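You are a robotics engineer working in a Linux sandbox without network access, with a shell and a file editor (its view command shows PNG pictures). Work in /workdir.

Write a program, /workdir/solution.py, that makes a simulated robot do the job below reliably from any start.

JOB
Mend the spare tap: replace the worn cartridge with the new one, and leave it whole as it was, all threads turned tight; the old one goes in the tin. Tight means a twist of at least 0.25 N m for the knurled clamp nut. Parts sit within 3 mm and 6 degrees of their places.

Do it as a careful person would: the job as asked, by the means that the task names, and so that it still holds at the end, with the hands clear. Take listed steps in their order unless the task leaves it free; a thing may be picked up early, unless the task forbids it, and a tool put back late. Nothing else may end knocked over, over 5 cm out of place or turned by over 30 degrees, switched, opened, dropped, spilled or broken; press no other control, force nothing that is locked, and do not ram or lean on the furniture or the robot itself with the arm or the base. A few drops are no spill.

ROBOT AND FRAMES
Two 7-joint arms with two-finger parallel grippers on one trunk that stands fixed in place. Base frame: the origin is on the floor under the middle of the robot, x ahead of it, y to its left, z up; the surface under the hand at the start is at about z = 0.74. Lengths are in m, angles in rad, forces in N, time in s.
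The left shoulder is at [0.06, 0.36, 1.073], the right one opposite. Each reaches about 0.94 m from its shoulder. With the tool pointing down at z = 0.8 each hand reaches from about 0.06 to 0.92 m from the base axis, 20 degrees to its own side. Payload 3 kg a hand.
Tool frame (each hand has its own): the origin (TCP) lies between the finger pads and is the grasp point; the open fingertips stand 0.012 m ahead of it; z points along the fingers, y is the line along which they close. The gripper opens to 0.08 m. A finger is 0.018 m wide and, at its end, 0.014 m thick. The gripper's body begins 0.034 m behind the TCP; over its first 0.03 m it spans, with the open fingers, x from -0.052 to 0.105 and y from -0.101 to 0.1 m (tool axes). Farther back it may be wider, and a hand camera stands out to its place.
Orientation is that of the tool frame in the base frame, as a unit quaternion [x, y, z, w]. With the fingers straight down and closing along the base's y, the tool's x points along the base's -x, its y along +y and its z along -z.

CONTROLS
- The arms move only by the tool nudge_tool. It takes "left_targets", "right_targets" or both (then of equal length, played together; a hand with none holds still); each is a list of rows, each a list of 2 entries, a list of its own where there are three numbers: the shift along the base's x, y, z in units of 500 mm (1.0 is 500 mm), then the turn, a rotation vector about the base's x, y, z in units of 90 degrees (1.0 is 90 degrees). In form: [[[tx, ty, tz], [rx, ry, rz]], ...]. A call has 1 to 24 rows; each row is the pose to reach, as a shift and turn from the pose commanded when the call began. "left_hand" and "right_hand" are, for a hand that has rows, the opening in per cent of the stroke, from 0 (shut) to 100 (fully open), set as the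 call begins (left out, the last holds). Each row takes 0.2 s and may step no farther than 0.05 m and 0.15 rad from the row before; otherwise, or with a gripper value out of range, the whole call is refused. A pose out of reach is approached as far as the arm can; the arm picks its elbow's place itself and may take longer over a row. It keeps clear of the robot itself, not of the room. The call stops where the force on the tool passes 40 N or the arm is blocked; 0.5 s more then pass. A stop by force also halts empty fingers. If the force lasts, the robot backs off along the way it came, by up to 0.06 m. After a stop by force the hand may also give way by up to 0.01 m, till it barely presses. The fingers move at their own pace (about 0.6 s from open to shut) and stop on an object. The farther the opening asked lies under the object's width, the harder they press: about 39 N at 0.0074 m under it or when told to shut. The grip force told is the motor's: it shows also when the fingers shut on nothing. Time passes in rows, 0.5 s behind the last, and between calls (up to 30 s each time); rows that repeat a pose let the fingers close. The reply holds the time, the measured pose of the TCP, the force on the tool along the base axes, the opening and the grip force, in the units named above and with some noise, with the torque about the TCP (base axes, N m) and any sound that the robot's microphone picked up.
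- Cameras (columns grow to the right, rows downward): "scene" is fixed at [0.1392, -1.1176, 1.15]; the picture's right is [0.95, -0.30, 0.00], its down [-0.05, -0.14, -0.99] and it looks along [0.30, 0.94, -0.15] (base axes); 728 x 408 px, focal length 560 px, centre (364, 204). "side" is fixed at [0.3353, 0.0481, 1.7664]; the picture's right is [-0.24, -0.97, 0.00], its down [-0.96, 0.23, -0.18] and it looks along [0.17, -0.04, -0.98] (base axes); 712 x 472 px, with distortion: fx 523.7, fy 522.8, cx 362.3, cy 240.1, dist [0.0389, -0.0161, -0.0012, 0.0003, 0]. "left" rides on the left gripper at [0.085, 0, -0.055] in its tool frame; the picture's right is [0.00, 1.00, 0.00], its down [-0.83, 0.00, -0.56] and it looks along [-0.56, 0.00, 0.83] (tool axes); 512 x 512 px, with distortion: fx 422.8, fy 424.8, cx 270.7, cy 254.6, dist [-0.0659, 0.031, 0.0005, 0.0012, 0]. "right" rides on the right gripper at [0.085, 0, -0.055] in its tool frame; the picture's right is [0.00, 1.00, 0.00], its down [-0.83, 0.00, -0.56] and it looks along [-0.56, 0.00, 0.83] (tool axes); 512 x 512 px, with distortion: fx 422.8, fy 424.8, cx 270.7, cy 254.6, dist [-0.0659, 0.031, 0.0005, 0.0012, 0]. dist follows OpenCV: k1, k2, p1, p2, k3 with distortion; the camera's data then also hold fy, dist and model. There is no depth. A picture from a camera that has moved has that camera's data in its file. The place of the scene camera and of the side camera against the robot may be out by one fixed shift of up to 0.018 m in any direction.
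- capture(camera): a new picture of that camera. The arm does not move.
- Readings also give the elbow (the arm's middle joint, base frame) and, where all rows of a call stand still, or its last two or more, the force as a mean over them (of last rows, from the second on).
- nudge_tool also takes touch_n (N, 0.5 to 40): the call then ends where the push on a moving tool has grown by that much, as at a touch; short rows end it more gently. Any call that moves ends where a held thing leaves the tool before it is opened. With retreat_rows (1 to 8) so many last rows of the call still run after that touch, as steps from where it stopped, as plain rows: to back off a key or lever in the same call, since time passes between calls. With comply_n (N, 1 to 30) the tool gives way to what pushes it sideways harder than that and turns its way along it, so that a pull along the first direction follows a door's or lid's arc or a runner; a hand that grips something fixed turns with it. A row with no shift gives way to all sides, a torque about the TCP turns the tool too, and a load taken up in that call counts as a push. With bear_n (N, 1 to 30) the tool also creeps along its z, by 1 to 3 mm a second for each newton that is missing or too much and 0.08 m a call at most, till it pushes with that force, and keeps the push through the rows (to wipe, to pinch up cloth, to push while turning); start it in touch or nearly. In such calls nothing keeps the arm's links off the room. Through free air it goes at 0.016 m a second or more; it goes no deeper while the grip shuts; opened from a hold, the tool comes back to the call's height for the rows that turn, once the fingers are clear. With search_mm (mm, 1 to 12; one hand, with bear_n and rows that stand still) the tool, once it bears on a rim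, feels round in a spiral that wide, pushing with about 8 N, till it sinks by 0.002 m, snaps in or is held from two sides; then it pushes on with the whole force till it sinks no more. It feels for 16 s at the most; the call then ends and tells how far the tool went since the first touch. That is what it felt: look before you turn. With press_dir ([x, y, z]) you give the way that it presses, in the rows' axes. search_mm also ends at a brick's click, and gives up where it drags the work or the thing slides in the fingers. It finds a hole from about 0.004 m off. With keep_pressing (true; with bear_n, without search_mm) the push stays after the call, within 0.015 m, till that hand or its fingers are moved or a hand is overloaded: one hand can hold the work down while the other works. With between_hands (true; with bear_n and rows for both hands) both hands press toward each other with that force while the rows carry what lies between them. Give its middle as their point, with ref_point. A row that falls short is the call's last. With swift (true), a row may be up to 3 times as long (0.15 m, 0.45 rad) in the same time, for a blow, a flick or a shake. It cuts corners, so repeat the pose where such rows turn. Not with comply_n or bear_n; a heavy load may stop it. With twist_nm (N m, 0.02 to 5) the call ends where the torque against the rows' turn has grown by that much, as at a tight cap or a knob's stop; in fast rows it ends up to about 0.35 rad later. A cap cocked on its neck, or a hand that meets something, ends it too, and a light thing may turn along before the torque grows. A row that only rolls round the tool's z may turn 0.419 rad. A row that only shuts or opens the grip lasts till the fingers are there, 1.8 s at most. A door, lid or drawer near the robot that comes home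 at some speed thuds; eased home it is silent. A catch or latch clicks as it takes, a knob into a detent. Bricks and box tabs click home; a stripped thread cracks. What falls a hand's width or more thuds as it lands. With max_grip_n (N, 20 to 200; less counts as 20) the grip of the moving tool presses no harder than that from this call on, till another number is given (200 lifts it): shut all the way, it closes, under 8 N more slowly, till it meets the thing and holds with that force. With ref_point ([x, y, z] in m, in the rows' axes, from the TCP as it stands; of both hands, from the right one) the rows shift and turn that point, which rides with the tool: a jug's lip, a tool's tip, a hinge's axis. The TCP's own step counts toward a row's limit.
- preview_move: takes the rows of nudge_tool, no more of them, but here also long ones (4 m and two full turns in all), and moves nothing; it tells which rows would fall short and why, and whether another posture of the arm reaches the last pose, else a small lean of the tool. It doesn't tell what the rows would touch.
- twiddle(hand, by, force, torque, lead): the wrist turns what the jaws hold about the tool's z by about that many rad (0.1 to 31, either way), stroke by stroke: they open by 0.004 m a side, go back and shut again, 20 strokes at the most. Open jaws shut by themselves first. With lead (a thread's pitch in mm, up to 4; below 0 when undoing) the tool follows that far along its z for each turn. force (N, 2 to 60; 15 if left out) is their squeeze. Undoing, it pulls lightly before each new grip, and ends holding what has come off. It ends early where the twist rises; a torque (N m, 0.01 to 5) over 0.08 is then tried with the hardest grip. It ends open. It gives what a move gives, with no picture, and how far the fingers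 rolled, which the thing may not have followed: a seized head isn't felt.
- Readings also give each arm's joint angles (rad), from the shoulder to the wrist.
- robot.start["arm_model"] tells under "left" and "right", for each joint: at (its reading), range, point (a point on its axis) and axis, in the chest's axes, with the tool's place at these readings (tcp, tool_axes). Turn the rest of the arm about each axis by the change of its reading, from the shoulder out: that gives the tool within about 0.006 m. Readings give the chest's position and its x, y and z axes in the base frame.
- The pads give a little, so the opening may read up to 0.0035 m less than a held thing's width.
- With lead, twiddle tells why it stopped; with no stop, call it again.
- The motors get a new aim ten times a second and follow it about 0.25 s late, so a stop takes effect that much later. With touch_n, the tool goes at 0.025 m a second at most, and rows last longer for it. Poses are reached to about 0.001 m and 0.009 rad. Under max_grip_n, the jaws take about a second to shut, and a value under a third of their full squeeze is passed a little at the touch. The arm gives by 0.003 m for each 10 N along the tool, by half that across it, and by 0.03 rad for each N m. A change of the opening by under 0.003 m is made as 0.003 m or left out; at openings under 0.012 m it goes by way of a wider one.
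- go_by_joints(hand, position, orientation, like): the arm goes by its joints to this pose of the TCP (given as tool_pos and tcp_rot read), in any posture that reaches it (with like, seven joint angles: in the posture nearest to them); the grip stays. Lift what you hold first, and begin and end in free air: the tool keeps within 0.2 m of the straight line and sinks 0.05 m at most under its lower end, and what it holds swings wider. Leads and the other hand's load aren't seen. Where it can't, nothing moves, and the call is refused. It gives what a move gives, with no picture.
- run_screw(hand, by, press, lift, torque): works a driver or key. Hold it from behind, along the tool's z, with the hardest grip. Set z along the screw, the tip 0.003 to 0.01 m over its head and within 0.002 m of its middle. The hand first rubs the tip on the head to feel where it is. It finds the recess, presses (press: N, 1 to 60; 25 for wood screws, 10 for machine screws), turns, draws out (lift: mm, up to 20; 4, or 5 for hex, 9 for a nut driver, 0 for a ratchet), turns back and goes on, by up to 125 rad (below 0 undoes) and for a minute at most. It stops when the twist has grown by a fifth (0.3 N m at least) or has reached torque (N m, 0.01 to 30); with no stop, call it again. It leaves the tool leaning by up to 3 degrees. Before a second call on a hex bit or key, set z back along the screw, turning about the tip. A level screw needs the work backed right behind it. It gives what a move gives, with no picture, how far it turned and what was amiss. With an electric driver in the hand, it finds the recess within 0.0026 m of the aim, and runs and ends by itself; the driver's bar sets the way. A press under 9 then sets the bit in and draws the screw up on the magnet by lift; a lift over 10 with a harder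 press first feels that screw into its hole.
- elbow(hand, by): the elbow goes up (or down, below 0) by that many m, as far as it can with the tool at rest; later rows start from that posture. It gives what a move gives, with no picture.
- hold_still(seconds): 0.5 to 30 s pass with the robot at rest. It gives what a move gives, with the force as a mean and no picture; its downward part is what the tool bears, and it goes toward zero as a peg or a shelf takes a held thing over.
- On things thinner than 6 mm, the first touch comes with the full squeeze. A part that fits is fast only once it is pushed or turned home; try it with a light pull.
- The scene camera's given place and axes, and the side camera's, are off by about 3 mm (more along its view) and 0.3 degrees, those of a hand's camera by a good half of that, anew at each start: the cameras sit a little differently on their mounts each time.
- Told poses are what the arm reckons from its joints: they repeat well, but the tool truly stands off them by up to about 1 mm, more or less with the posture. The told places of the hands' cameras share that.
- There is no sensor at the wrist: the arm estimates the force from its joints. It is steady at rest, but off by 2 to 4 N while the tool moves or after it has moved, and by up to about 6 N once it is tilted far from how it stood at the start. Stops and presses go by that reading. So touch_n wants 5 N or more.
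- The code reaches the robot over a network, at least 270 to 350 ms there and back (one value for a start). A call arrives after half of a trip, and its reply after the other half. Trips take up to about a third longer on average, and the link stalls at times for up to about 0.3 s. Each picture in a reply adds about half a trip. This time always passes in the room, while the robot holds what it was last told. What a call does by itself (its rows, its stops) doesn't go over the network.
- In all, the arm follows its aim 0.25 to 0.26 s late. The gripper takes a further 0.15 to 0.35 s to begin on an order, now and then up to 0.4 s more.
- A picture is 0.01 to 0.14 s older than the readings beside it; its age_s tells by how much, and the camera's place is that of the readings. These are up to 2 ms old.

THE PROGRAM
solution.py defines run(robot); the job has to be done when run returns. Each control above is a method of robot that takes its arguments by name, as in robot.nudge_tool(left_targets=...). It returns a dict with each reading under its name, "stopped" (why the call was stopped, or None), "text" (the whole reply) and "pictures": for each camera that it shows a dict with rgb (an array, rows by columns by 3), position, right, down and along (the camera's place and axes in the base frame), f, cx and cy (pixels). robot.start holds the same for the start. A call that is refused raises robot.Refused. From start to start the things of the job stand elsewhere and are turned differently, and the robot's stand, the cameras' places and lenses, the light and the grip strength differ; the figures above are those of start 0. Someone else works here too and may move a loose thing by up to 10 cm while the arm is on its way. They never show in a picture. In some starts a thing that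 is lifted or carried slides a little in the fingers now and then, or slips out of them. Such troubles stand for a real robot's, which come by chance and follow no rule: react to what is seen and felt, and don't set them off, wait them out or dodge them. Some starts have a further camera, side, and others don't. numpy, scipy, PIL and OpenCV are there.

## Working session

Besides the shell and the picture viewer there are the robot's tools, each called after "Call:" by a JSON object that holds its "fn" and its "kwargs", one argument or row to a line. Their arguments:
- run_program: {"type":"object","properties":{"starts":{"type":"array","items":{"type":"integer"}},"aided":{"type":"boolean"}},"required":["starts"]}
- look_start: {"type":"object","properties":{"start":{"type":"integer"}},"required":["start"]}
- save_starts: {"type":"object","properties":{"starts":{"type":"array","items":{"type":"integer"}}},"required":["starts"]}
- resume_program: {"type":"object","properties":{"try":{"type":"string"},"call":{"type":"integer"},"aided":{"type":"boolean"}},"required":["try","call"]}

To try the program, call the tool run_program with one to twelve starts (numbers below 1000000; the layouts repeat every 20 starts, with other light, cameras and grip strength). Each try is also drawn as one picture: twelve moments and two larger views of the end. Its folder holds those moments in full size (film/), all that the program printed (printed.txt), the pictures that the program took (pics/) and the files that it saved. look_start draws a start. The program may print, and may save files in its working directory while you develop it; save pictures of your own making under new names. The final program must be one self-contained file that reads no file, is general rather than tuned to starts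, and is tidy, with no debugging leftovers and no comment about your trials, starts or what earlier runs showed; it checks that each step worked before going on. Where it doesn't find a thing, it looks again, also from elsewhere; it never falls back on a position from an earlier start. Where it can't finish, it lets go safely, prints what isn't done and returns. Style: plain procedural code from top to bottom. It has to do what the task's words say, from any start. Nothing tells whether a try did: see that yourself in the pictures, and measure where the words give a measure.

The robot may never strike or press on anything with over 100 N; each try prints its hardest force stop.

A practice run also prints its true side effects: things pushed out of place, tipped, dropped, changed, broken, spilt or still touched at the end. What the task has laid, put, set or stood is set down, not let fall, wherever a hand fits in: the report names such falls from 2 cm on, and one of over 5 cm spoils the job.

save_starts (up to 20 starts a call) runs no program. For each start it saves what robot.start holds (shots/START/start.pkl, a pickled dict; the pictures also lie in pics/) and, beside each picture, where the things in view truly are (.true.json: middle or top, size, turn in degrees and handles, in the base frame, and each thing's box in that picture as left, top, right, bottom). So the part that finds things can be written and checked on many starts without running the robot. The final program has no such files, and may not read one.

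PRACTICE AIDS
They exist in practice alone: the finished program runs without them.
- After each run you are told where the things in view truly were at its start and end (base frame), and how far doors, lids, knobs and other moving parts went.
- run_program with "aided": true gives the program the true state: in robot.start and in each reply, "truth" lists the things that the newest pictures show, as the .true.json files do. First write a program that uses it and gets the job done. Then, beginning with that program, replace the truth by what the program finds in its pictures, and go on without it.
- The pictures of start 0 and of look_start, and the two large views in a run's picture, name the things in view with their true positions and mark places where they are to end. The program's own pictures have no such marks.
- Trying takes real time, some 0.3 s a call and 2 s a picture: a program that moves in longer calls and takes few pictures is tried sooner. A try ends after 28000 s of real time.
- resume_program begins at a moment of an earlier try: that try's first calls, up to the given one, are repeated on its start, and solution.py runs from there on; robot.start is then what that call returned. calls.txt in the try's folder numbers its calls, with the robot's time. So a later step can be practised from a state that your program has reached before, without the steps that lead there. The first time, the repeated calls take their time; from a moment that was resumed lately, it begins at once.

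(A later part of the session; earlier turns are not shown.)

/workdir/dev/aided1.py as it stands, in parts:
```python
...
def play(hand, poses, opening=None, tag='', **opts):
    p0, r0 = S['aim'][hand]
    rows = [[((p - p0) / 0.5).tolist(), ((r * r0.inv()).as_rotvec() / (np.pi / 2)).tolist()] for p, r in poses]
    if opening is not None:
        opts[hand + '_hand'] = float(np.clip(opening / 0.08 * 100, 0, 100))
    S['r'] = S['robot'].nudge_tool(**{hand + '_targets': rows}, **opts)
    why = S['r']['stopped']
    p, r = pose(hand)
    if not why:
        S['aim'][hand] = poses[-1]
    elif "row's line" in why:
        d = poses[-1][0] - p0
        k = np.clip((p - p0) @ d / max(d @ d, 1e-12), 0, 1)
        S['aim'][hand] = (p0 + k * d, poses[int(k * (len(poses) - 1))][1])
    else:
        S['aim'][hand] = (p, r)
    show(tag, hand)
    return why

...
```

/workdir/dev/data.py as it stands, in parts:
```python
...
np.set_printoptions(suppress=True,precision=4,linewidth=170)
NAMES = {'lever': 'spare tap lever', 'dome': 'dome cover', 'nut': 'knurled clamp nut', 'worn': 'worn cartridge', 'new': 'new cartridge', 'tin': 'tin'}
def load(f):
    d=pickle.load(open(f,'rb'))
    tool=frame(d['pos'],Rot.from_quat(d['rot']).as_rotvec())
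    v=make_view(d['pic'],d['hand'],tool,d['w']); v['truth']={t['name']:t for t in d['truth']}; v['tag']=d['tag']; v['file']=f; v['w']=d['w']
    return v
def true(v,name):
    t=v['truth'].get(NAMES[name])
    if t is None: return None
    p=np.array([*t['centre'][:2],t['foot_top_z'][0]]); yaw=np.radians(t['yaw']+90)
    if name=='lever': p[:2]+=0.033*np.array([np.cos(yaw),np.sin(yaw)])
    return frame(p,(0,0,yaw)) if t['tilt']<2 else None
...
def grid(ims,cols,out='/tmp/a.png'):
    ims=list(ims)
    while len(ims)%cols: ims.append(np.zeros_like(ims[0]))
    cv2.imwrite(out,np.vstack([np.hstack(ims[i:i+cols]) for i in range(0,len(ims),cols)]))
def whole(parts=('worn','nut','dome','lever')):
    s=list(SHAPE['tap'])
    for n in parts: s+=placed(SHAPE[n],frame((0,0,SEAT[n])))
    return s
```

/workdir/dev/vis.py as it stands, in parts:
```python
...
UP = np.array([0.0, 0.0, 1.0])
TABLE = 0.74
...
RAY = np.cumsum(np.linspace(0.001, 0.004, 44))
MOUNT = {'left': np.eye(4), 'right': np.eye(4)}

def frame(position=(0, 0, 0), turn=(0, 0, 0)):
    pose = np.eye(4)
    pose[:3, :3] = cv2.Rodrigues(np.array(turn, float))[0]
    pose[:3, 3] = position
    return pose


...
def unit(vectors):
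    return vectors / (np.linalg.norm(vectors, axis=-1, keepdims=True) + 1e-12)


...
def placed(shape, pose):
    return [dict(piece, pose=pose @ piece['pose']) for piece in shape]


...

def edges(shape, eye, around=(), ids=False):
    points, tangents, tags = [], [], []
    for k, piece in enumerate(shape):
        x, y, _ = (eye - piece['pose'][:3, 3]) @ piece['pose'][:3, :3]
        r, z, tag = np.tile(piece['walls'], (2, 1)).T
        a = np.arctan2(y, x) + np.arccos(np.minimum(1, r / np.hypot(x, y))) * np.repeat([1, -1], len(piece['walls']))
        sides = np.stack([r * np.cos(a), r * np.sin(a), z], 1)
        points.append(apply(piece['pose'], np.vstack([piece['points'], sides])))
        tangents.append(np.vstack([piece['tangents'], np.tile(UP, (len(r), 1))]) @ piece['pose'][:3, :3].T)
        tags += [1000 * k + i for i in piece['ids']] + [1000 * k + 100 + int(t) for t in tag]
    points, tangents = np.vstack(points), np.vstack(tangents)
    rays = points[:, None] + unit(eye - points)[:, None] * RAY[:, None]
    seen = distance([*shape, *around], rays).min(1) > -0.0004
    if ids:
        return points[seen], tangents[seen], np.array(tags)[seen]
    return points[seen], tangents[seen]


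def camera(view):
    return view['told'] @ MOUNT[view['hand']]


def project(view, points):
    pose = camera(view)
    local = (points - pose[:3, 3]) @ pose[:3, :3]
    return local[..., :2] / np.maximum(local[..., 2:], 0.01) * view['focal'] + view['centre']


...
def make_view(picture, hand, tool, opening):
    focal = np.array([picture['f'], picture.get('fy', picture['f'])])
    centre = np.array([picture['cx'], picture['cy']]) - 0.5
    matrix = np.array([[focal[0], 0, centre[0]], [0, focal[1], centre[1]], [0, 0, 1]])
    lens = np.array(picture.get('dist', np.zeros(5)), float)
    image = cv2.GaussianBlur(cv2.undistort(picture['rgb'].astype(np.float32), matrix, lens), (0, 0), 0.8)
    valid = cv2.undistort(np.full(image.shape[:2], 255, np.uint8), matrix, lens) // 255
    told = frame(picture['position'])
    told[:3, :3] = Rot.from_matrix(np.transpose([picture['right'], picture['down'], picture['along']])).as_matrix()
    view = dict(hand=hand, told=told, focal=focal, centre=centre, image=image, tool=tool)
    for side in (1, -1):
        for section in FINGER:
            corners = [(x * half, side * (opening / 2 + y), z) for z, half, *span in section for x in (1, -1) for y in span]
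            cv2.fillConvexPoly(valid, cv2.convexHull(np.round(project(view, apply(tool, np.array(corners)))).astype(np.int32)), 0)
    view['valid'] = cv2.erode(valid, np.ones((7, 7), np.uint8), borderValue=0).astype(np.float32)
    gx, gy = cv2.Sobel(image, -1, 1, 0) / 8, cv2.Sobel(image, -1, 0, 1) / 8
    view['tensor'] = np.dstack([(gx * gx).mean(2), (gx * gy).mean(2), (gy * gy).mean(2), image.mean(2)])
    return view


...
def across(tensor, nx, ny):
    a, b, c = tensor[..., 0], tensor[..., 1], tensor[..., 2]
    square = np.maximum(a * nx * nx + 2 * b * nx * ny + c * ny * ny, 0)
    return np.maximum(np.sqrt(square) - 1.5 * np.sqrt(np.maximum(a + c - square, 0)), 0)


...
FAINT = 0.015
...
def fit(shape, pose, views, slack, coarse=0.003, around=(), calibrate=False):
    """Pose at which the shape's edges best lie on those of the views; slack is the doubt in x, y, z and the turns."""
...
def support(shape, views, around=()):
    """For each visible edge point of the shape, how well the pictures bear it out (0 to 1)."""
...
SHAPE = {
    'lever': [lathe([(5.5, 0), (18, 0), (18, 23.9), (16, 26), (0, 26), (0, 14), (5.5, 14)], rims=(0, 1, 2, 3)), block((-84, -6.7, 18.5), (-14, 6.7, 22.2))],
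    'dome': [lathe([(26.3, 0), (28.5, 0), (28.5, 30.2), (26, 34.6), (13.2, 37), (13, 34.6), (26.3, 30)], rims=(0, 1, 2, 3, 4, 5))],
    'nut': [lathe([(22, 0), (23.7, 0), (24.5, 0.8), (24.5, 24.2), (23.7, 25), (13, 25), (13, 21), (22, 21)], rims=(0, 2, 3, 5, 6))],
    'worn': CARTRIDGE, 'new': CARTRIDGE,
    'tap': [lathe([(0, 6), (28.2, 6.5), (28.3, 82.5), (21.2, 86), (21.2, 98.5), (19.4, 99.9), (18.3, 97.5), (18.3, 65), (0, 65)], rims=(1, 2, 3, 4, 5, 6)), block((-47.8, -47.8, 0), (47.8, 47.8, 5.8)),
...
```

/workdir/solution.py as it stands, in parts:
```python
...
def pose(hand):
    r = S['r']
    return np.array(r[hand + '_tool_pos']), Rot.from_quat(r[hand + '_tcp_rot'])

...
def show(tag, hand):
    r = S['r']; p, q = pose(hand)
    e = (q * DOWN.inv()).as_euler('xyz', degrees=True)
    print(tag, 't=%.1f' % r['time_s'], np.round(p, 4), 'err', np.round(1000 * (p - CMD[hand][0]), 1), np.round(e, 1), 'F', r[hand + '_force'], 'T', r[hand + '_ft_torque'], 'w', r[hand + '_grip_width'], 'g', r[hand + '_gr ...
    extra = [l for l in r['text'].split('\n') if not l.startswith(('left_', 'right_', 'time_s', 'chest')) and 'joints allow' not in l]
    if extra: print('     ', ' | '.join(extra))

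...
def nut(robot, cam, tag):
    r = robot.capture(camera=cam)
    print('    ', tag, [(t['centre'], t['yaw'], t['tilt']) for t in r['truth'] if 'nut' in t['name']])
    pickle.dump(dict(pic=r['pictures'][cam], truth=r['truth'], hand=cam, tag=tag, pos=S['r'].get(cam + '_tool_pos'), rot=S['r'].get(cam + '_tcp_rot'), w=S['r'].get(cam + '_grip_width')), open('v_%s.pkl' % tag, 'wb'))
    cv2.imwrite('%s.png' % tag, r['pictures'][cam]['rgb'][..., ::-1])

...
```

```bash
cd /workdir; cat >> dev/vis.py <<'E'
HEIGHT = {'lever': 0.026, 'dome': 0.037, 'nut': 0.025, 'worn': 0.072, 'new': 0.072, 'tin': 0.026}
RADIUS = {'lever': 0.018, 'dome': 0.0285, 'nut': 0.0245, 'worn': 0.0175, 'new': 0.0175, 'tin': 0.07}
BINS = np.arange(8) * np.pi / 8


def colours(view):
    red, green, blue = np.moveaxis(np.log(view['image'] + 8), 2, 0)
    return red - blue, green - (red + blue) / 2, view['image'].mean(2)


def tint(name, view):
    """Which pixels could belong to the thing, going by colour."""
    warmth, green, light = colours(view)
    if name == 'nut':
        return warmth > 0.75
    if name == 'new':
        return warmth < -0.12
    if name in ('lever', 'tap'):
        return (np.abs(warmth - 0.1) < 0.25) & (light < 105)
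    return (np.abs(warmth - 0.35) < 0.45) & (green < 0.16)


def edge_maps(view, spread):
    tensor = view['tensor']
    level = cv2.blur(tensor[..., 3], (9, 9)) + 30
    maps = []
    for angle in BINS:
        e = across(tensor, np.float32(-np.sin(angle)), np.float32(np.cos(angle))) / level
        e = e * e / (e * e + np.float32(2 * FAINT) ** 2) * view['valid']
        wide = cv2.GaussianBlur(cv2.dilate(e, np.ones((2 * spread + 1,) * 2, np.uint8)), (0, 0), spread * 0.7)
        maps.append((wide - 0.5 * cv2.blur(wide, (41, 41)) - 0.1) * view['valid'])
    return np.array(maps)


def lookup(image, pixels, *layers):
    height, width = image.shape[-2:]
    return image[(*layers, np.clip(pixels[..., 1] + 0.5, 0, height - 1).astype(int), np.clip(pixels[..., 0] + 0.5, 0, width - 1).astype(int))]


def scan(shape, poses, spots, views, count):
    """The best few of the poses, each shifted to each of the spots, by the edges that the views show there."""
    tiles = np.unique(np.round((spots - spots.min(0)) / 0.09 - 0.49), axis=0, return_inverse=True)[1].ravel()
    scores = np.zeros((len(poses), len(spots)))
    seen = np.full(len(spots), 0.5)
    for view in views:
        eye = camera(view)[:3, 3]
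        inside = lookup(view['valid'], project(view, spots)) > 0.5
        if not inside.any():
            continue
        seen += inside
        maps = edge_maps(view, int(np.clip(0.8 / np.median(np.linalg.norm(spots[inside] - eye, axis=1)), 2, 6)))
        for tile in np.unique(tiles[inside]):
            here = np.flatnonzero((tiles == tile) & inside)
            middle = spots[here].mean(0)
            for i, pose in enumerate(poses):
                points, tangents = edges(placed(shape, frame(middle) @ pose), eye, sparse=True)
                way = project(view, points + 0.001 * tangents) - project(view, points)
                bins = np.round(np.arctan2(way[:, 1], way[:, 0]) / BINS[1]).astype(int) % len(BINS)
                pixels = project(view, points + (spots[here] - middle)[:, None])
                scores[i, here] += lookup(maps, pixels, bins).sum(1) / (len(points) + 10)
    scores /= seen
    best = []
    for _ in range(count):
        i, j = np.unravel_index(scores.argmax(), scores.shape)
        best.append((scores[i, j], frame(spots[j]) @ poses[i]))
        alike = np.array([np.trace(pose[:3, :3].T @ poses[i][:3, :3]) > 2.6 for pose in poses])
        scores[np.ix_(alike, np.linalg.norm(spots - spots[j], axis=1) < 0.012)] = -1
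    return best


def spots_near(point, span, heights=(0,), step=0.003):
    side = np.arange(-span, span + step / 2, step)
    return np.stack(np.meshgrid(point[0] + side, point[1] + side, TABLE + np.array(heights)), -1).reshape(-1, 3)


def likely(name, spots, views):
    """Those spots at which the views show edges and the thing's colour."""
    votes = np.zeros(len(spots))
    for view in views:
        pixels = project(view, spots + UP * min(HEIGHT.get(name, 0.1) / 2, 0.02))
        size = int(RADIUS.get(name, 0.03) * 2.4 * view['focal'][0] / (camera(view)[2, 3] - TABLE)) | 1
        tensor = view['tensor']
        busy = cv2.blur((np.sqrt(tensor[..., 0] + tensor[..., 2]) > 0.03 * (tensor[..., 3] + 30)) * view['valid'], (size, size))
        share = cv2.blur(tint(name, view).astype(np.float32), (size // 2 | 1,) * 2)
        good = lookup((busy > 4 / size) & (share > 0.35), pixels)
        votes += (lookup(view['valid'], pixels) > 0.5) * np.where(good, 1, -0.9)
    return spots[votes > 0]


def spun(pose, count, span=2 * np.pi):
    return [frame(turn=UP * yaw) @ pose for yaw in np.arange(count) * span / count]
E
python3 - <<'E'
s=open('/workdir/dev/vis.py').read()
s=s.replace("def edges(shape, eye, around=(), ids=False):","def edges(shape, eye, around=(), ids=False, sparse=False):")
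s=s.replace("""    rays = points[:, None] + unit(eye - points)[:, None] * RAY[:, None]
""","""    if sparse:
        every = len(points) // 120 + 1
        points, tangents = points[::every], tangents[::every]
    rays = points[:, None] + unit(eye - points)[:, None] * RAY[:, None]
""")
open('/workdir/dev/vis.py','w').write(s)
E
cat > /tmp/t6.py <<'E'
import sys; sys.path.insert(0,'/workdir/dev'); sys.path.insert(0,'/tmp')
from data import *
import time
for run in sorted(glob.glob('/workdir/runs/01[34]_start*')):
    MOUNT['left']=MOUNT['right']=np.eye(4)
    vs=[load(f) for f in sorted(glob.glob(run+'/v*_survey.pkl'))]
    cal=[load(f) for f in sorted(glob.glob(run+'/v*_cal.pkl'))]
    T=true(cal[0],'dome'); T[2,3]=.74
    t=time.time(); s=whole(('dome','lever'))
    sp=likely('tap',spots_near((0.55,0),0.3,step=0.004),vs)
    c=scan(s,spun(np.eye(4),24),sp,vs,4)
    r=[]
    for sc,P in c:
        P=fit(s,P,vs,[.005,.005,1e-4,1e-4,1e-4,.2],0.005); r.append('%.2f %.2f %.0fmm'%(sc,support(placed(s,P),vs).mean(),1000*np.linalg.norm((P-T)[:3,3])))
    print(run[-10:],'tap',len(sp),'%.1fs'%(time.time()-t),r)
    for n in ('new','tin'):
        t=time.time(); Q=[true(v,n) for v in vs+cal if true(v,n) is not None][0]; w=vs+cal[3:]
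        sp=likely(n,spots_near(T[:2,3],0.27),w)
        c=scan(SHAPE[n],spun(np.eye(4),1 if n=='new' else 24,np.pi),sp,w,4); r=[]
        for sc,P in c:
            P=fit(SHAPE[n],P,w,[.005,.005,1e-4,1e-4,1e-4,.2],0.003); u=support(placed(SHAPE[n],P),w,placed(s,T)); r.append('%.2f %.2f/%d %.0fmm'%(sc,u.mean(),len(u),1000*np.linalg.norm((P-Q)[:3,3])))
        print('     ',n,len(sp),'%.1fs'%(time.time()-t),r)
E
python3 /tmp/t6.py
```

```text
013_start1 tap 4731 4.6s ['0.38 0.61 4mm', '0.29 0.47 3mm', '0.25 0.45 4mm', '0.25 0.44 3mm']
      new 238 0.4s ['0.32 0.42/786 4mm', '0.10 0.23/786 9mm', '0.05 0.33/774 3mm', '0.04 0.18/370 234mm']
      tin 32432 20.5s ['0.38 0.59/997 2mm', '0.27 0.26/376 367mm', '0.26 0.46/960 18mm', '0.24 0.40/954 25mm']
013_start2 tap 11088 6.4s ['0.32 0.50 2mm', '0.25 0.44 2mm', '0.24 0.42 2mm', '0.23 0.39 2mm']
      new 209 0.7s ['0.31 0.48/734 1mm', '0.05 0.23/750 6mm', '0.04 0.37/721 3mm', '0.03 0.24/746 5mm']
      tin 31928 18.5s ['0.39 0.58/1103 1mm', '0.31 0.58/1109 1mm', '0.26 0.43/1114 14mm', '0.25 0.43/1116 10mm']
013_start3 tap 11278 7.5s ['0.33 0.49 3mm', '0.25 0.37 3mm', '0.24 0.35 3mm', '0.22 0.36 3mm']
      new 238 0.4s ['0.28 0.33/806 4mm', '0.07 0.20/806 8mm', '0.06 0.33/806 4mm', '0.05 0.37/805 3mm']
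      tin 31854 18.2s ['0.40 0.48/1003 2mm', '0.34 0.45/1009 3mm', '0.29 0.43/1047 15mm', '0.27 0.42/1018 5mm']
014_start4 tap 7857 6.4s ['0.37 0.65 1mm', '0.28 0.50 1mm', '0.28 0.48 1mm', '0.26 0.46 1mm']
      new 190 0.5s ['0.36 0.48/877 1mm', '0.10 0.22/908 9mm', '0.10 0.24/831 8mm', '0.05 0.37/864 3mm']
      tin 32179 18.1s ['0.40 0.56/1049 1mm', '0.32 0.55/1057 1mm', '0.26 0.43/1058 14mm', '0.25 0.35/1124 21mm']
014_start5 tap 7761 6.2s ['0.36 0.65 2mm', '0.27 0.46 1mm', '0.27 0.47 1mm', '0.25 0.46 1mm']
      new 180 0.4s ['0.37 0.50/608 2mm', '0.13 0.48/608 2mm', '0.11 0.30/613 7mm', '0.06 0.29/618 6mm']
      tin 32423 19.6s ['0.32 0.58/1091 1mm', '0.25 0.33/766 340mm', '0.23 0.39/1087 21mm', '0.21 0.33/766 332mm']
014_start6 tap 9318 5.5s ['0.34 0.66 0mm', '0.26 0.51 0mm', '0.23 0.50 0mm', '0.22 0.48 0mm']
      new 289 0.5s ['0.43 0.63/804 1mm', '0.09 0.63/804 1mm', '0.06 0.24/805 7mm', '0.05 0.63/804 1mm']
      tin 32245 19.1s ['0.35 0.62/850 1mm', '0.27 0.62/857 1mm', '0.25 0.46/878 17mm', '0.24 0.38/883 19mm']
014_start7 tap 4383 4.1s ['0.37 0.66 1mm', '0.27 0.52 1mm', '0.27 0.50 1mm', '0.25 0.48 1mm']
      new 272 0.6s ['0.26 0.66/486 2mm', '0.08 0.66/486 2mm', '0.05 0.28/510 6mm', '0.03 0.30/483 8mm']
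      tin 32278 19.3s ['0.42 0.66/1031 2mm', '0.34 0.62/1049 1mm', '0.28 0.43/1128 19mm', '0.27 0.47/1046 13mm']
014_start8 tap 6211 4.8s ['0.33 0.56 2mm', '0.24 0.42 2mm', '0.23 0.39 2mm', '0.23 0.41 2mm']
      new 198 0.4s ['0.39 0.51/818 1mm', '0.08 0.24/822 8mm', '0.05 0.23/825 7mm', '0.05 0.22/854 7mm']
      tin 32084 18.3s ['0.38 0.64/802 3mm', '0.24 0.47/749 14mm', '0.24 0.36/751 384mm', '0.24 0.39/723 16mm']
014_start9 tap 9167 6.6s ['0.35 0.56 4mm', '0.26 0.43 3mm', '0.26 0.40 3mm', '0.24 0.40 3mm']
      new 208 0.4s ['0.31 0.36/762 1mm', '0.09 0.34/755 4mm', '0.04 0.17/775 11mm', '0.03 0.23/765 7mm']
      tin 32074 18.7s ['0.39 0.54/1112 2mm', '0.31 0.54/1115 3mm', '0.27 0.45/1125 16mm', '0.27 0.40/1144 14mm']
```

```bash
cd /workdir; python3 - <<'E'
s=open('/workdir/dev/vis.py').read()
old=s[s.index("                way = project(view, points + 0.001 * tangents)"):s.index("    scores /= seen")]
new='''                way = project(view, points + 0.001 * tangents) - project(view, points)
                bins = np.round(np.arctan2(way[:, 1], way[:, 0]) / BINS[1]).astype(np.int32) % len(BINS)
                x, y, z = np.float32(lens @ (points - eye).T)[:, None] + shifts
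                scores[i, here] += lookup(maps, x / z, y / z, bins).sum(1) / (len(points) + 10)
'''
s=s.replace(old,new)
s=s.replace("""            middle = spots[here].mean(0)
""","""            middle = spots[here].mean(0)
            shifts = np.float32(lens @ (spots[here] - middle).T)[..., None]
""")
s=s.replace("""        eye = camera(view)[:3, 3]
        inside = lookup(view['valid'], project(view, spots)) > 0.5
""","""        eye, lens = camera(view)[:3, 3], view['matrix'] @ camera(view)[:3, :3].T
        inside = lookup(view['valid'], *project(view, spots).T) > 0.5
""")
s=s.replace("""def lookup(image, pixels, *layers):
    height, width = image.shape[-2:]
    return image[(*layers, np.clip(pixels[..., 1] + 0.5, 0, height - 1).astype(int), np.clip(pixels[..., 0] + 0.5, 0, width - 1).astype(int))]
""","""def lookup(image, x, y, layer=0):
    height, width = image.shape[-2:]
    row, column = np.clip(y + 0.5, 0, height - 1).astype(np.int32), np.clip(x + 0.5, 0, width - 1).astype(np.int32)
    return image.ravel().take((layer * height + row) * width + column)
""")
s=s.replace("image=image, tool=tool)","image=image, tool=tool, matrix=matrix)")
s=s.replace("(share > 0.35), pixels)","(share > 0.35), *pixels.T)").replace("lookup(view['valid'], pixels) > 0.5","lookup(view['valid'], *pixels.T) > 0.5")
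s+='''

def bare_map(views, tap):
    """A map of the bench round the tap, true where one of the views shows nothing but its top."""
    spots = spots_near(tap, 0.5, step=0.005)
    ring = np.abs(np.linalg.norm(spots[:, :2] - tap[:2], axis=1) - 0.13) < 0.06
    found = np.zeros(len(spots), bool)
    for hand in ('left', 'right'):
        readings = []
        for view in views:
            if view['hand'] == hand:
                tensor = view['tensor']
                sharp = cv2.dilate(np.sqrt(tensor[..., 0] + tensor[..., 2]) / (tensor[..., 3] + 30), np.ones((7, 7), np.uint8))
                layers = [view['valid'], sharp] + [cv2.blur(layer, (5, 5)) for layer in colours(view)[:2]]
                readings.append([lookup(layer, *project(view, spots).T) for layer in layers])
        valid, sharp, warmth, green = np.transpose(readings, (1, 0, 2))
        usual = (valid > 0.5) & ring
        warmth, green = warmth - np.median(warmth[usual]), green - np.median(green[usual])
        found |= ((valid > 0.5) & (sharp < 0.04) & (warmth > -0.05) & (warmth < 0.2) & (np.abs(green) < 0.035)).any(0)
    return found.reshape(201, 201)
'''
open('/workdir/dev/vis.py','w').write(s)
E
cat > /tmp/t7.py <<'E'
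import sys; sys.path.insert(0,'/workdir/dev'); sys.path.insert(0,'/tmp')
from data import *
import time
ims=[]
for run in sorted(glob.glob('/workdir/runs/01[34]_start*'))[:8]:
    vs=[load(f) for f in sorted(glob.glob(run+'/v*_survey.pkl'))]
    cal=[load(f) for f in sorted(glob.glob(run+'/v*_cal.pkl'))]
    T=true(cal[0],'dome'); T[2,3]=.74
    m=bare_map(vs+cal,T[:3,3])
    im=cv2.resize(np.dstack([m*255]*3).astype(np.uint8),None,fx=2,fy=2,interpolation=cv2.INTER_NEAREST)
    tr={}
    for v in vs+cal: tr.update({(k,tuple(t['centre'])):t for k,t in v['truth'].items() if 'centre' in t and 'size' in t and t['centre'][2]>.74 and t['centre'][2]<1 and k in ('leaflet','swivel spout','filter housing','tin','new cartridge')})
    for t in tr.values():
        c=(np.array(t['centre'][:2])-T[:2,3]+.5)/.0025+1
        cv2.polylines(im,[cv2.boxPoints((tuple(c),tuple(np.array(t['size'][:2])/.0025),t['yaw'])).astype(np.int32)],True,(0,0,255),1)
    ims.append(im)
grid(ims,4)
t=time.time(); w=vs+cal[3:]; sp=likely('tin',spots_near(T[:2,3],0.27,step=.004),w); c=scan(SHAPE['tin'],spun(np.eye(4),24,np.pi),sp,w,4); print(time.time()-t,[round(x[0],2) for x in c])
E
python3 /tmp/t7.py
```

```text
4.345810174942017 [np.float64(0.39), np.float64(0.27), np.float64(0.24), np.float64(0.23)]
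```

View /tmp/a.png

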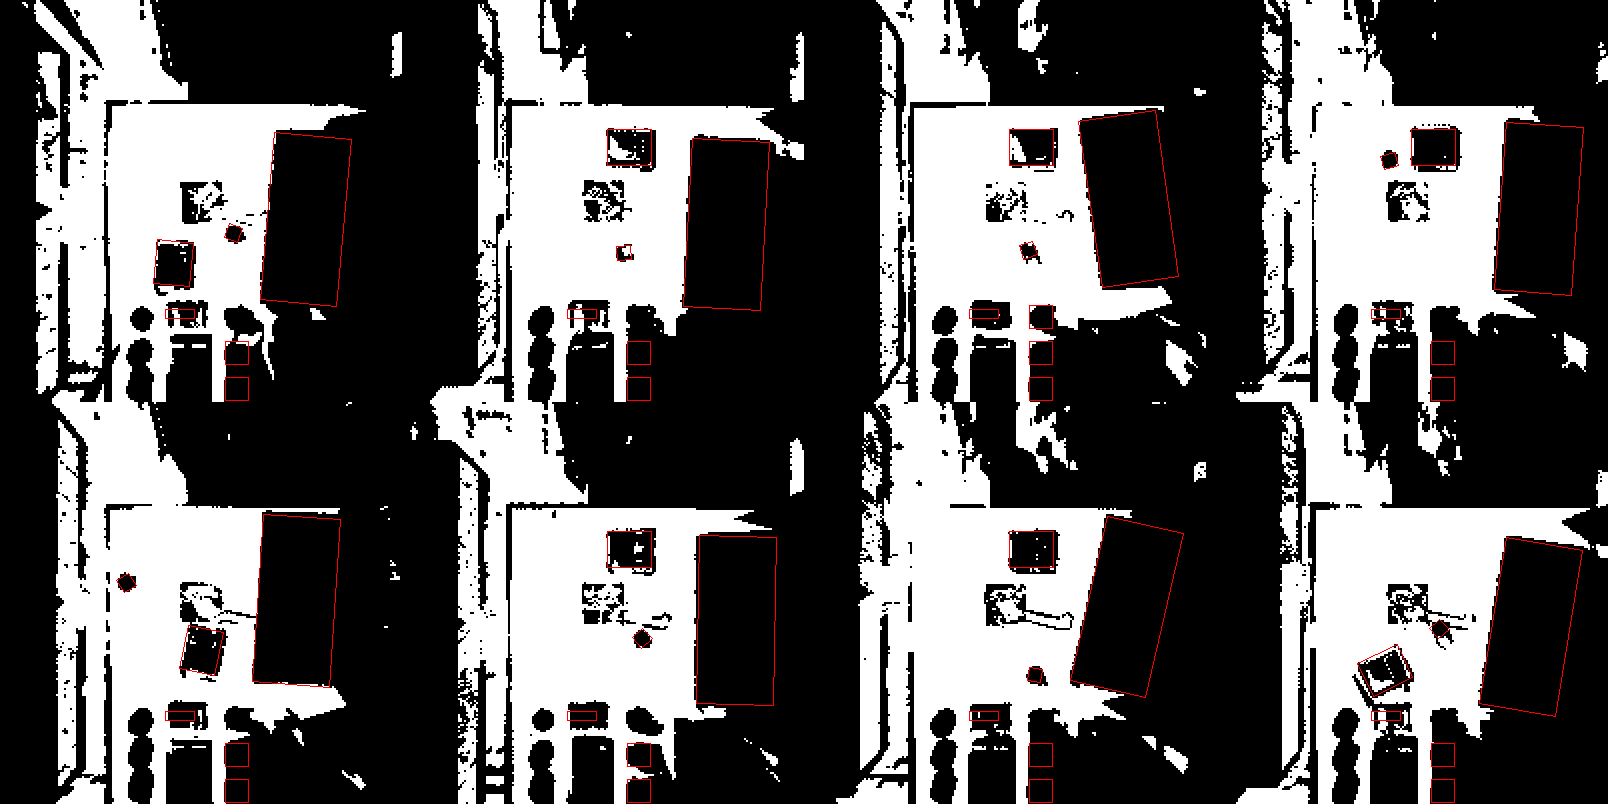

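```bash
cd /workdir; grep -h -m3 -i "heard" runs/017_start12/printed.txt | cut -c1-300; grep -h "stopped" runs/01[47]_start*/printed.txt | sed 's/[0-9.-]\+/N/g' | cut -c1-260 | sort | uniq -c | sort -rn | head -12; grep -h -i -m4 "reach" runs/021_start5/printed.txt | cut -c1-400; grep -n "preview" runs/022_start5/solution.py | head -5
```

```text
   !! heard: pop
   !! heard: pop
   !! heard: thud
      8    !! stops so far: N, the hardest at N N | stopped in row N (left hand): the force on the tool passed its limit at N N (the readings are from after the stop); the commanded pose is now the measured one
      5    !! stops so far: N, the hardest at N N | stopped in row N (right hand): the force on the tool passed its limit at N N (the readings are from after the stop); the commanded pose is now the measured one
      5    !! stopped in row N (right hand): the held thing left the tool; the commanded pose is now the measured one
      3    !! stopped in row N (left hand): the held thing left the tool; the commanded pose is now the measured one
      2    !! stopped in row N (left hand): the torque grew by the amount asked; the commanded pose is now the measured one
      1    !! stops so far: N, the hardest at N N | stopped in row N (right hand): the held thing left the tool; the commanded pose is now the measured one
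      1    !! heard: thud | stops so far: N, the hardest at N N | stopped in row N (right hand): the held thing left the tool; the commanded pose is now the measured one
      1    !! heard: thud | stopped in row N (right hand): the held thing left the tool; the commanded pose is now the measured one
{'stopped': None, 'text': 'every row is in reach', 'every row is in reach': '', 'truth': [{'name': 'new cartridge', 'centre': [0.533, 0.0, 0.841], 'size': [0.035, 0.035, 0.072], 'yaw': 147.0, 'tilt': 0, 'foot_top_z': [0.805, 0.877]}, {'name': 'knurled clamp nut', 'centre': [0.529, -0.239, 0.753], 'size': [0.049, 0.049, 0.025], 'yaw': -140.0, 'tilt': 180, 'foot_top_z': [0.74, 0.765]}, {'name': 'dom
    (-135, 'every row is in reach')
    (-90, 'every row is in reach')
    (-45, 'every row is in reach')
```

```bash
cd /workdir; cat > dev/main.py <<'E'
"""Mend the spare tap: lever, dome and clamp nut off, worn cartridge into the tin, new one in, and all back on.

Things are found by fitting edge models of them to the pictures of the hands' cameras. A pose is a 4 x 4 matrix in
the base frame. A hand's state is [x, y, z, lean about x, lean about y, yaw]. Shapes are given in mm.
"""
import cv2
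import numpy as np
from scipy.spatial.transform import Rotation as Rot

TABLE = 0.74
UP = np.array([0.0, 0.0, 1.0])
DOWN = np.diag([-1.0, 1.0, -1.0, 1.0])
SIDE = {'left': -1, 'right': 1}
OTHER = {'left': 'right', 'right': 'left'}
IDLE = {hand: np.array([0.36, -0.4 * side, 1.08, 0, 0, 0]) for hand, side in SIDE.items()}
REACH = 0.74

LABEL = {'lever': 'lever', 'dome': 'dome cover', 'nut': 'clamp nut', 'worn': 'worn cartridge', 'new': 'new cartridge', 'tin': 'tin'}
CARTRIDGES = ('worn', 'new')
HEIGHT = {'lever': 0.026, 'dome': 0.037, 'nut': 0.025, 'worn': 0.072, 'new': 0.072, 'tin': 0.026, 'tap': 0.1}
RADIUS = {'lever': 0.018, 'dome': 0.0285, 'nut': 0.0245, 'worn': 0.0175, 'new': 0.0175, 'tin': 0.07, 'tap': 0.03}
SEAT = {'lever': 0.123, 'dome': 0.083, 'nut': 0.087, 'worn': 0.065, 'new': 0.065}
ENTRY = {'lever': 0.143, 'dome': 0.120, 'nut': 0.110, 'new': 0.107}
GRIP = {'lever': 0.017, 'dome': 0.0235, 'nut': 0.020, 'worn': 0.066, 'new': 0.066}
STEM = 0.0095
PLAY = 0.016
PITCH = 0.0015
STROKE = 4.0
TIGHT = 0.45

CELL = 0.00025
RAY = np.cumsum(np.linspace(0.001, 0.005, 40))
BINS = np.arange(8) * np.pi / 8
FAINT = 0.015
SURE = 0.36
FINGER = [((0.0125, 0.0095, -0.001, 0.015), (-0.012, 0.0095, -0.001, 0.017)),
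          ((-0.003, 0.011, 0.010, 0.018), (-0.036, 0.013, 0.016, 0.045))]

STATE = {}
AIM = {}
HELD = {}
MOUNT = {}
WHERE = {}


class Dropped(Exception):
    """The thing that a hand held has left it."""


class GiveUp(Exception):
    """The job cannot go on."""


# ---------------------------------------------------------------- geometry

def frame(position=(0, 0, 0), turn=(0, 0, 0)):
    pose = np.eye(4)
    pose[:3, :3] = cv2.Rodrigues(np.array(turn, float))[0]
    pose[:3, 3] = position
    return pose


def turned(yaw=0.0, pitch=0.0, roll=0.0):
    return frame(turn=(0, 0, yaw)) @ frame(turn=(0, pitch, 0)) @ frame(turn=(roll, 0, 0))


def apply(pose, points):
    return points @ pose[:3, :3].T + pose[:3, 3]


def norm(vectors):
    return np.linalg.norm(vectors, axis=-1)


def unit(vectors):
    return vectors / (norm(vectors)[..., None] + 1e-12)


def wrap(angle):
    return (angle + np.pi) % (2 * np.pi) - np.pi


def angle_between(a, b):
    return np.arccos(np.clip(unit(a) @ unit(b), -1, 1))


def swing(a, b):
    """The shortest turn that takes direction a to direction b."""
    return unit(np.cross(a, b)) * angle_between(a, b)


def heading(pose):
    return np.arctan2(pose[1, 0], pose[0, 0])


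def lathe(outline, rims, pose=np.eye(4)):
    """A round piece from its (radius, height) outline; rims names the corners that show as edges."""
    outline = np.array(outline, float) / 1000
    mask = np.zeros((640, 160), np.uint8)
    for side in (1, -1):
        cv2.fillPoly(mask, [np.round((outline * [side, 1] + [0, 0.02]) / CELL * 16).astype(np.int32)], 1, shift=4)
    field = (cv2.distanceTransform(1 - mask, cv2.DIST_L2, 5) - cv2.distanceTransform(mask, cv2.DIST_L2, 5) + mask) * CELL
    points, tangents, walls = [], [], []
    for i, ((r, z), (r2, z2)) in enumerate(zip(outline, np.roll(outline, -1, 0))):
        if i in rims:
            for a in np.linspace(i, i + 2 * np.pi, int(10 + r * 1500), endpoint=False):
                points.append((r * np.cos(a), r * np.sin(a), z))
                tangents.append((-np.sin(a), np.cos(a), 0))
        if r > 0 and z2 - z > max(0.003, 2 * abs(r2 - r)):
            walls += [(r + k * (r2 - r), z + k * (z2 - z)) for k in np.arange(0.0015, z2 - z, 0.003) / (z2 - z)]
    return dict(pose=pose, field=field, points=np.reshape(points, (-1, 3)), tangents=np.reshape(tangents, (-1, 3)),
                walls=np.reshape(walls, (-1, 2)))


def block(low, high):
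    low, high = np.array(low) / 1000, np.array(high) / 1000
    half = (high - low) / 2
    points, tangents = [], []
    for axis in range(3):
        for signs in ((1, 1), (1, -1), (-1, 1), (-1, -1)):
            for along in np.arange(0.0015 - half[axis], half[axis] - 0.0015, 0.004):
                points.append(np.roll([along, *(np.roll(half, -axis)[1:] * signs)], axis))
                tangents.append(np.eye(3)[axis])
    return dict(pose=frame((low + high) / 2), half=half, points=np.array(points), tangents=np.array(tangents),
                walls=np.zeros((0, 2)))


def pipe(start, end, radius):
    way = np.subtract(end, start)
    return lathe([(0, 0), (radius, 0), (radius, norm(way)), (0, norm(way))], (), frame(np.array(start) / 1000, swing(UP, way)))


CARTRIDGE = [lathe([(0, 0), (17.5, 0.4), (17.5, 41), (16.5, 42), (12, 42), (12, 48.7), (11, 50), (5, 50), (5, 71), (3.9, 72),
                    (0, 72)], (1, 2, 4, 5, 6, 7, 8, 9))]
SHAPE = {
    'lever': [lathe([(5.5, 0), (18, 0), (18, 23.9), (16, 26), (0, 26), (0, 16), (5.5, 16)], (0, 1, 2, 3)),
              block((-84, -6.7, 18.5), (-14, 6.7, 22.2))],
    'dome': [lathe([(26.3, 0), (28.5, 0), (28.5, 30.2), (26, 34.6), (13.2, 37), (13, 34.6), (26.3, 30)], (0, 1, 2, 3, 4, 5))],
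    'nut': [lathe([(22, 0), (23.7, 0), (24.5, 0.8), (24.5, 24.2), (23.7, 25), (13, 25), (13, 21), (22, 21)], (0, 2, 3, 5, 6))],
    'worn': CARTRIDGE,
    'new': CARTRIDGE,
    'tap': [lathe([(0, 6), (28.2, 6.5), (28.3, 82.5), (21.2, 86), (21.2, 98.5), (19.4, 99.9), (18.3, 97.5), (18.3, 65), (0, 65)],
                  (1, 2, 3, 4, 5, 6)),
            block((-47.8, -47.8, 0), (47.8, 47.8, 5.8)), pipe((24, 0, 42), (120, 0, 73), 10.2), pipe((120, 0, 73), (135, 0, 50), 10.6)],
    'tin': [block((-47, y, 24), (47, y + 2, 26)) for y in (-45, 43)] + [block((x, -37, 24), (x + 2, 37, 26)) for x in (-55, 53)],
}


def hand_boxes(opening):
    """The gripper as boxes in its tool frame, each from its low corner to its high one."""
    boxes = [((-35, -102, -100), (35, 102, -34)), ((-52, -30, -90), (107, 30, -34)), ((-50, -50, -250), (50, 50, -100))]
    for side in (1, -1):
        for half, thick, back, front in ((9, 15, -12, 12), (11, 26, -18, -6), (12, 44, -34, -18)):
            low, high = sorted(side * (opening * 500 + np.array([0, thick])))
            boxes.append(((-half, low, back), (half, high, front)))
    return boxes


def hand_points(opening):
    grids = [np.meshgrid(*[np.linspace(a, b, min(most, int((b - a) / 9) + 2)) for a, b, most in zip(low, high, (99, 99, 3))])
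             for low, high in hand_boxes(opening)]
    return np.vstack([np.stack(grid, -1).reshape(-1, 3) for grid in grids]) / 1000


def placed(shape, pose):
    return [dict(piece, pose=pose @ piece['pose']) for piece in shape]


def rim_points(name, pose):
    return np.vstack([apply(pose @ piece['pose'], piece['points']) for piece in SHAPE[name]])


def middle(name, pose):
    return apply(pose, UP * HEIGHT[name] / 2)


def distance(shape, points):
    """How far each point is from the shape, below zero inside it."""
    nearest = np.ones(points.shape[:-1])
    for piece in shape:
        local = (points - piece['pose'][:3, 3]) @ piece['pose'][:3, :3]
        if 'half' in piece:
            x, y, z = np.moveaxis(np.abs(local) - piece['half'], -1, 0)
            gap = np.maximum(np.maximum(x, y), z)
        else:
            r, z = np.hypot(local[..., 0], local[..., 1]) / CELL + 0.5, (local[..., 2] + 0.02) / CELL + 0.5
            row, column = np.clip(z, 0, 639), np.minimum(r, 159)
            gap = piece['field'][row.astype(int), column.astype(int)] + np.maximum(np.abs(z - row), r - column) * CELL
        nearest = np.minimum(nearest, gap)
    return nearest


def others(*names):
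    """The shapes of all known things but the named ones."""
    return [piece for name, pose in WHERE.items() if name not in names for piece in placed(SHAPE[name], pose)]


def edges(shape, eye, around=(), most=9999):
    """Points and directions of the shape's rims and outline, as far as they can be seen from the eye."""
    points, tangents = [], []
    for piece in shape:
        x, y, _ = (eye - piece['pose'][:3, 3]) @ piece['pose'][:3, :3]
        r, z = np.tile(piece['walls'], (2, 1)).T
        a = np.arctan2(y, x) + np.arccos(np.minimum(1, r / (np.hypot(x, y) + 1e-9))) * np.repeat([1, -1], len(r) // 2)
        points.append(apply(piece['pose'], np.vstack([piece['points'], np.stack([r * np.cos(a), r * np.sin(a), z], 1)])))
        tangents.append(np.vstack([piece['tangents'], np.tile(UP, (len(r), 1))]) @ piece['pose'][:3, :3].T)
    every = sum(map(len, points)) // most + 1
    points, tangents = np.vstack(points)[::every], np.vstack(tangents)[::every]
    seen = distance([*shape, *around], points[:, None] + unit(eye - points)[:, None] * RAY[:, None]).min(1) > -0.0004
    return points[seen], tangents[seen]


# ---------------------------------------------------------------- pictures

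def camera(view):
    return view['told'] @ MOUNT[view['hand']]


def project(view, points):
    pose = camera(view)
    scaled = (points - pose[:3, 3]) @ pose[:3, :3] @ view['matrix'].T
    return scaled[..., :2] / np.maximum(scaled[..., 2:], 0.01)


def sample(image, pixels):
    return cv2.remap(image, pixels.astype(np.float32), None, cv2.INTER_LINEAR)


def lookup(image, x, y, layer=0):
    height, width = image.shape[-2:]
    row, column = np.clip(y + 0.5, 0, height - 1).astype(np.int32), np.clip(x + 0.5, 0, width - 1).astype(np.int32)
    return image.ravel().take((layer * height + row) * width + column)


def in_sight(view, points):
    return lookup(view['valid'], *project(view, points).T) > 0


def covered(view, points):
    """The pixels within the hull of the points."""
    mask = np.zeros_like(view['valid'])
    return cv2.fillConvexPoly(mask, cv2.convexHull(np.round(project(view, points)).astype(np.int32)), 1)


def masked(view, clouds):
    """The view without what the clouds of points hide."""
    valid = view['valid']
    for cloud in clouds:
        valid = valid & (1 - cv2.dilate(covered(view, cloud), np.ones((7, 7), np.uint8)))
    return dict(view, valid=valid)


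def make_view(picture, hand, tool, opening):
    matrix = np.array([[picture['f'], 0, picture['cx'] - 0.5], [0, picture.get('fy', picture['f']), picture['cy'] - 0.5], [0, 0, 1]])
    lens = np.array(picture.get('dist', np.zeros(5)), float)
    image = cv2.GaussianBlur(cv2.undistort(picture['rgb'].astype(np.float32), matrix, lens), (0, 0), 0.8)
    valid = cv2.undistort(np.full(image.shape[:2], 255, np.uint8), matrix, lens) // 255
    told = frame(picture['position'], Rot.from_matrix(np.transpose([picture['right'], picture['down'], picture['along']])).as_rotvec())
    gx, gy = cv2.Sobel(image, -1, 1, 0) / 8, cv2.Sobel(image, -1, 0, 1) / 8
    red, green, blue = np.moveaxis(np.log(image + 8), 2, 0)
    view = dict(hand=hand, told=told, tool=tool, matrix=matrix, valid=cv2.erode(valid, np.ones((7, 7), np.uint8), borderValue=0),
                tensor=np.dstack([(gx * gx).mean(2), (gx * gy).mean(2), (gy * gy).mean(2), image.mean(2)]),
                warmth=red - blue, green=green - (red + blue) / 2, light=image.mean(2),
                sharp=np.sqrt((gx * gx + gy * gy).mean(2)) / (image.mean(2) + 30))
    fingers = [[(x * half, side * (opening / 2 + y), z) for z, half, *span in section for x in (1, -1) for y in span]
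               for side in (1, -1) for section in FINGER]
    return masked(view, [apply(tool, np.array(corners)) for corners in fingers])


def tint(name, view):
    """The pixels whose colour could be that of the thing."""
    if name == 'nut':
        return view['warmth'] > 0.75
    if name == 'new':
        return view['warmth'] < -0.1
    if name in ('lever', 'tap'):
        return (np.abs(view['warmth'] - 0.15) < 0.3) & (view['light'] < 120)
    return (np.abs(view['warmth'] - 0.35) < 0.45) & (view['green'] < 0.18)


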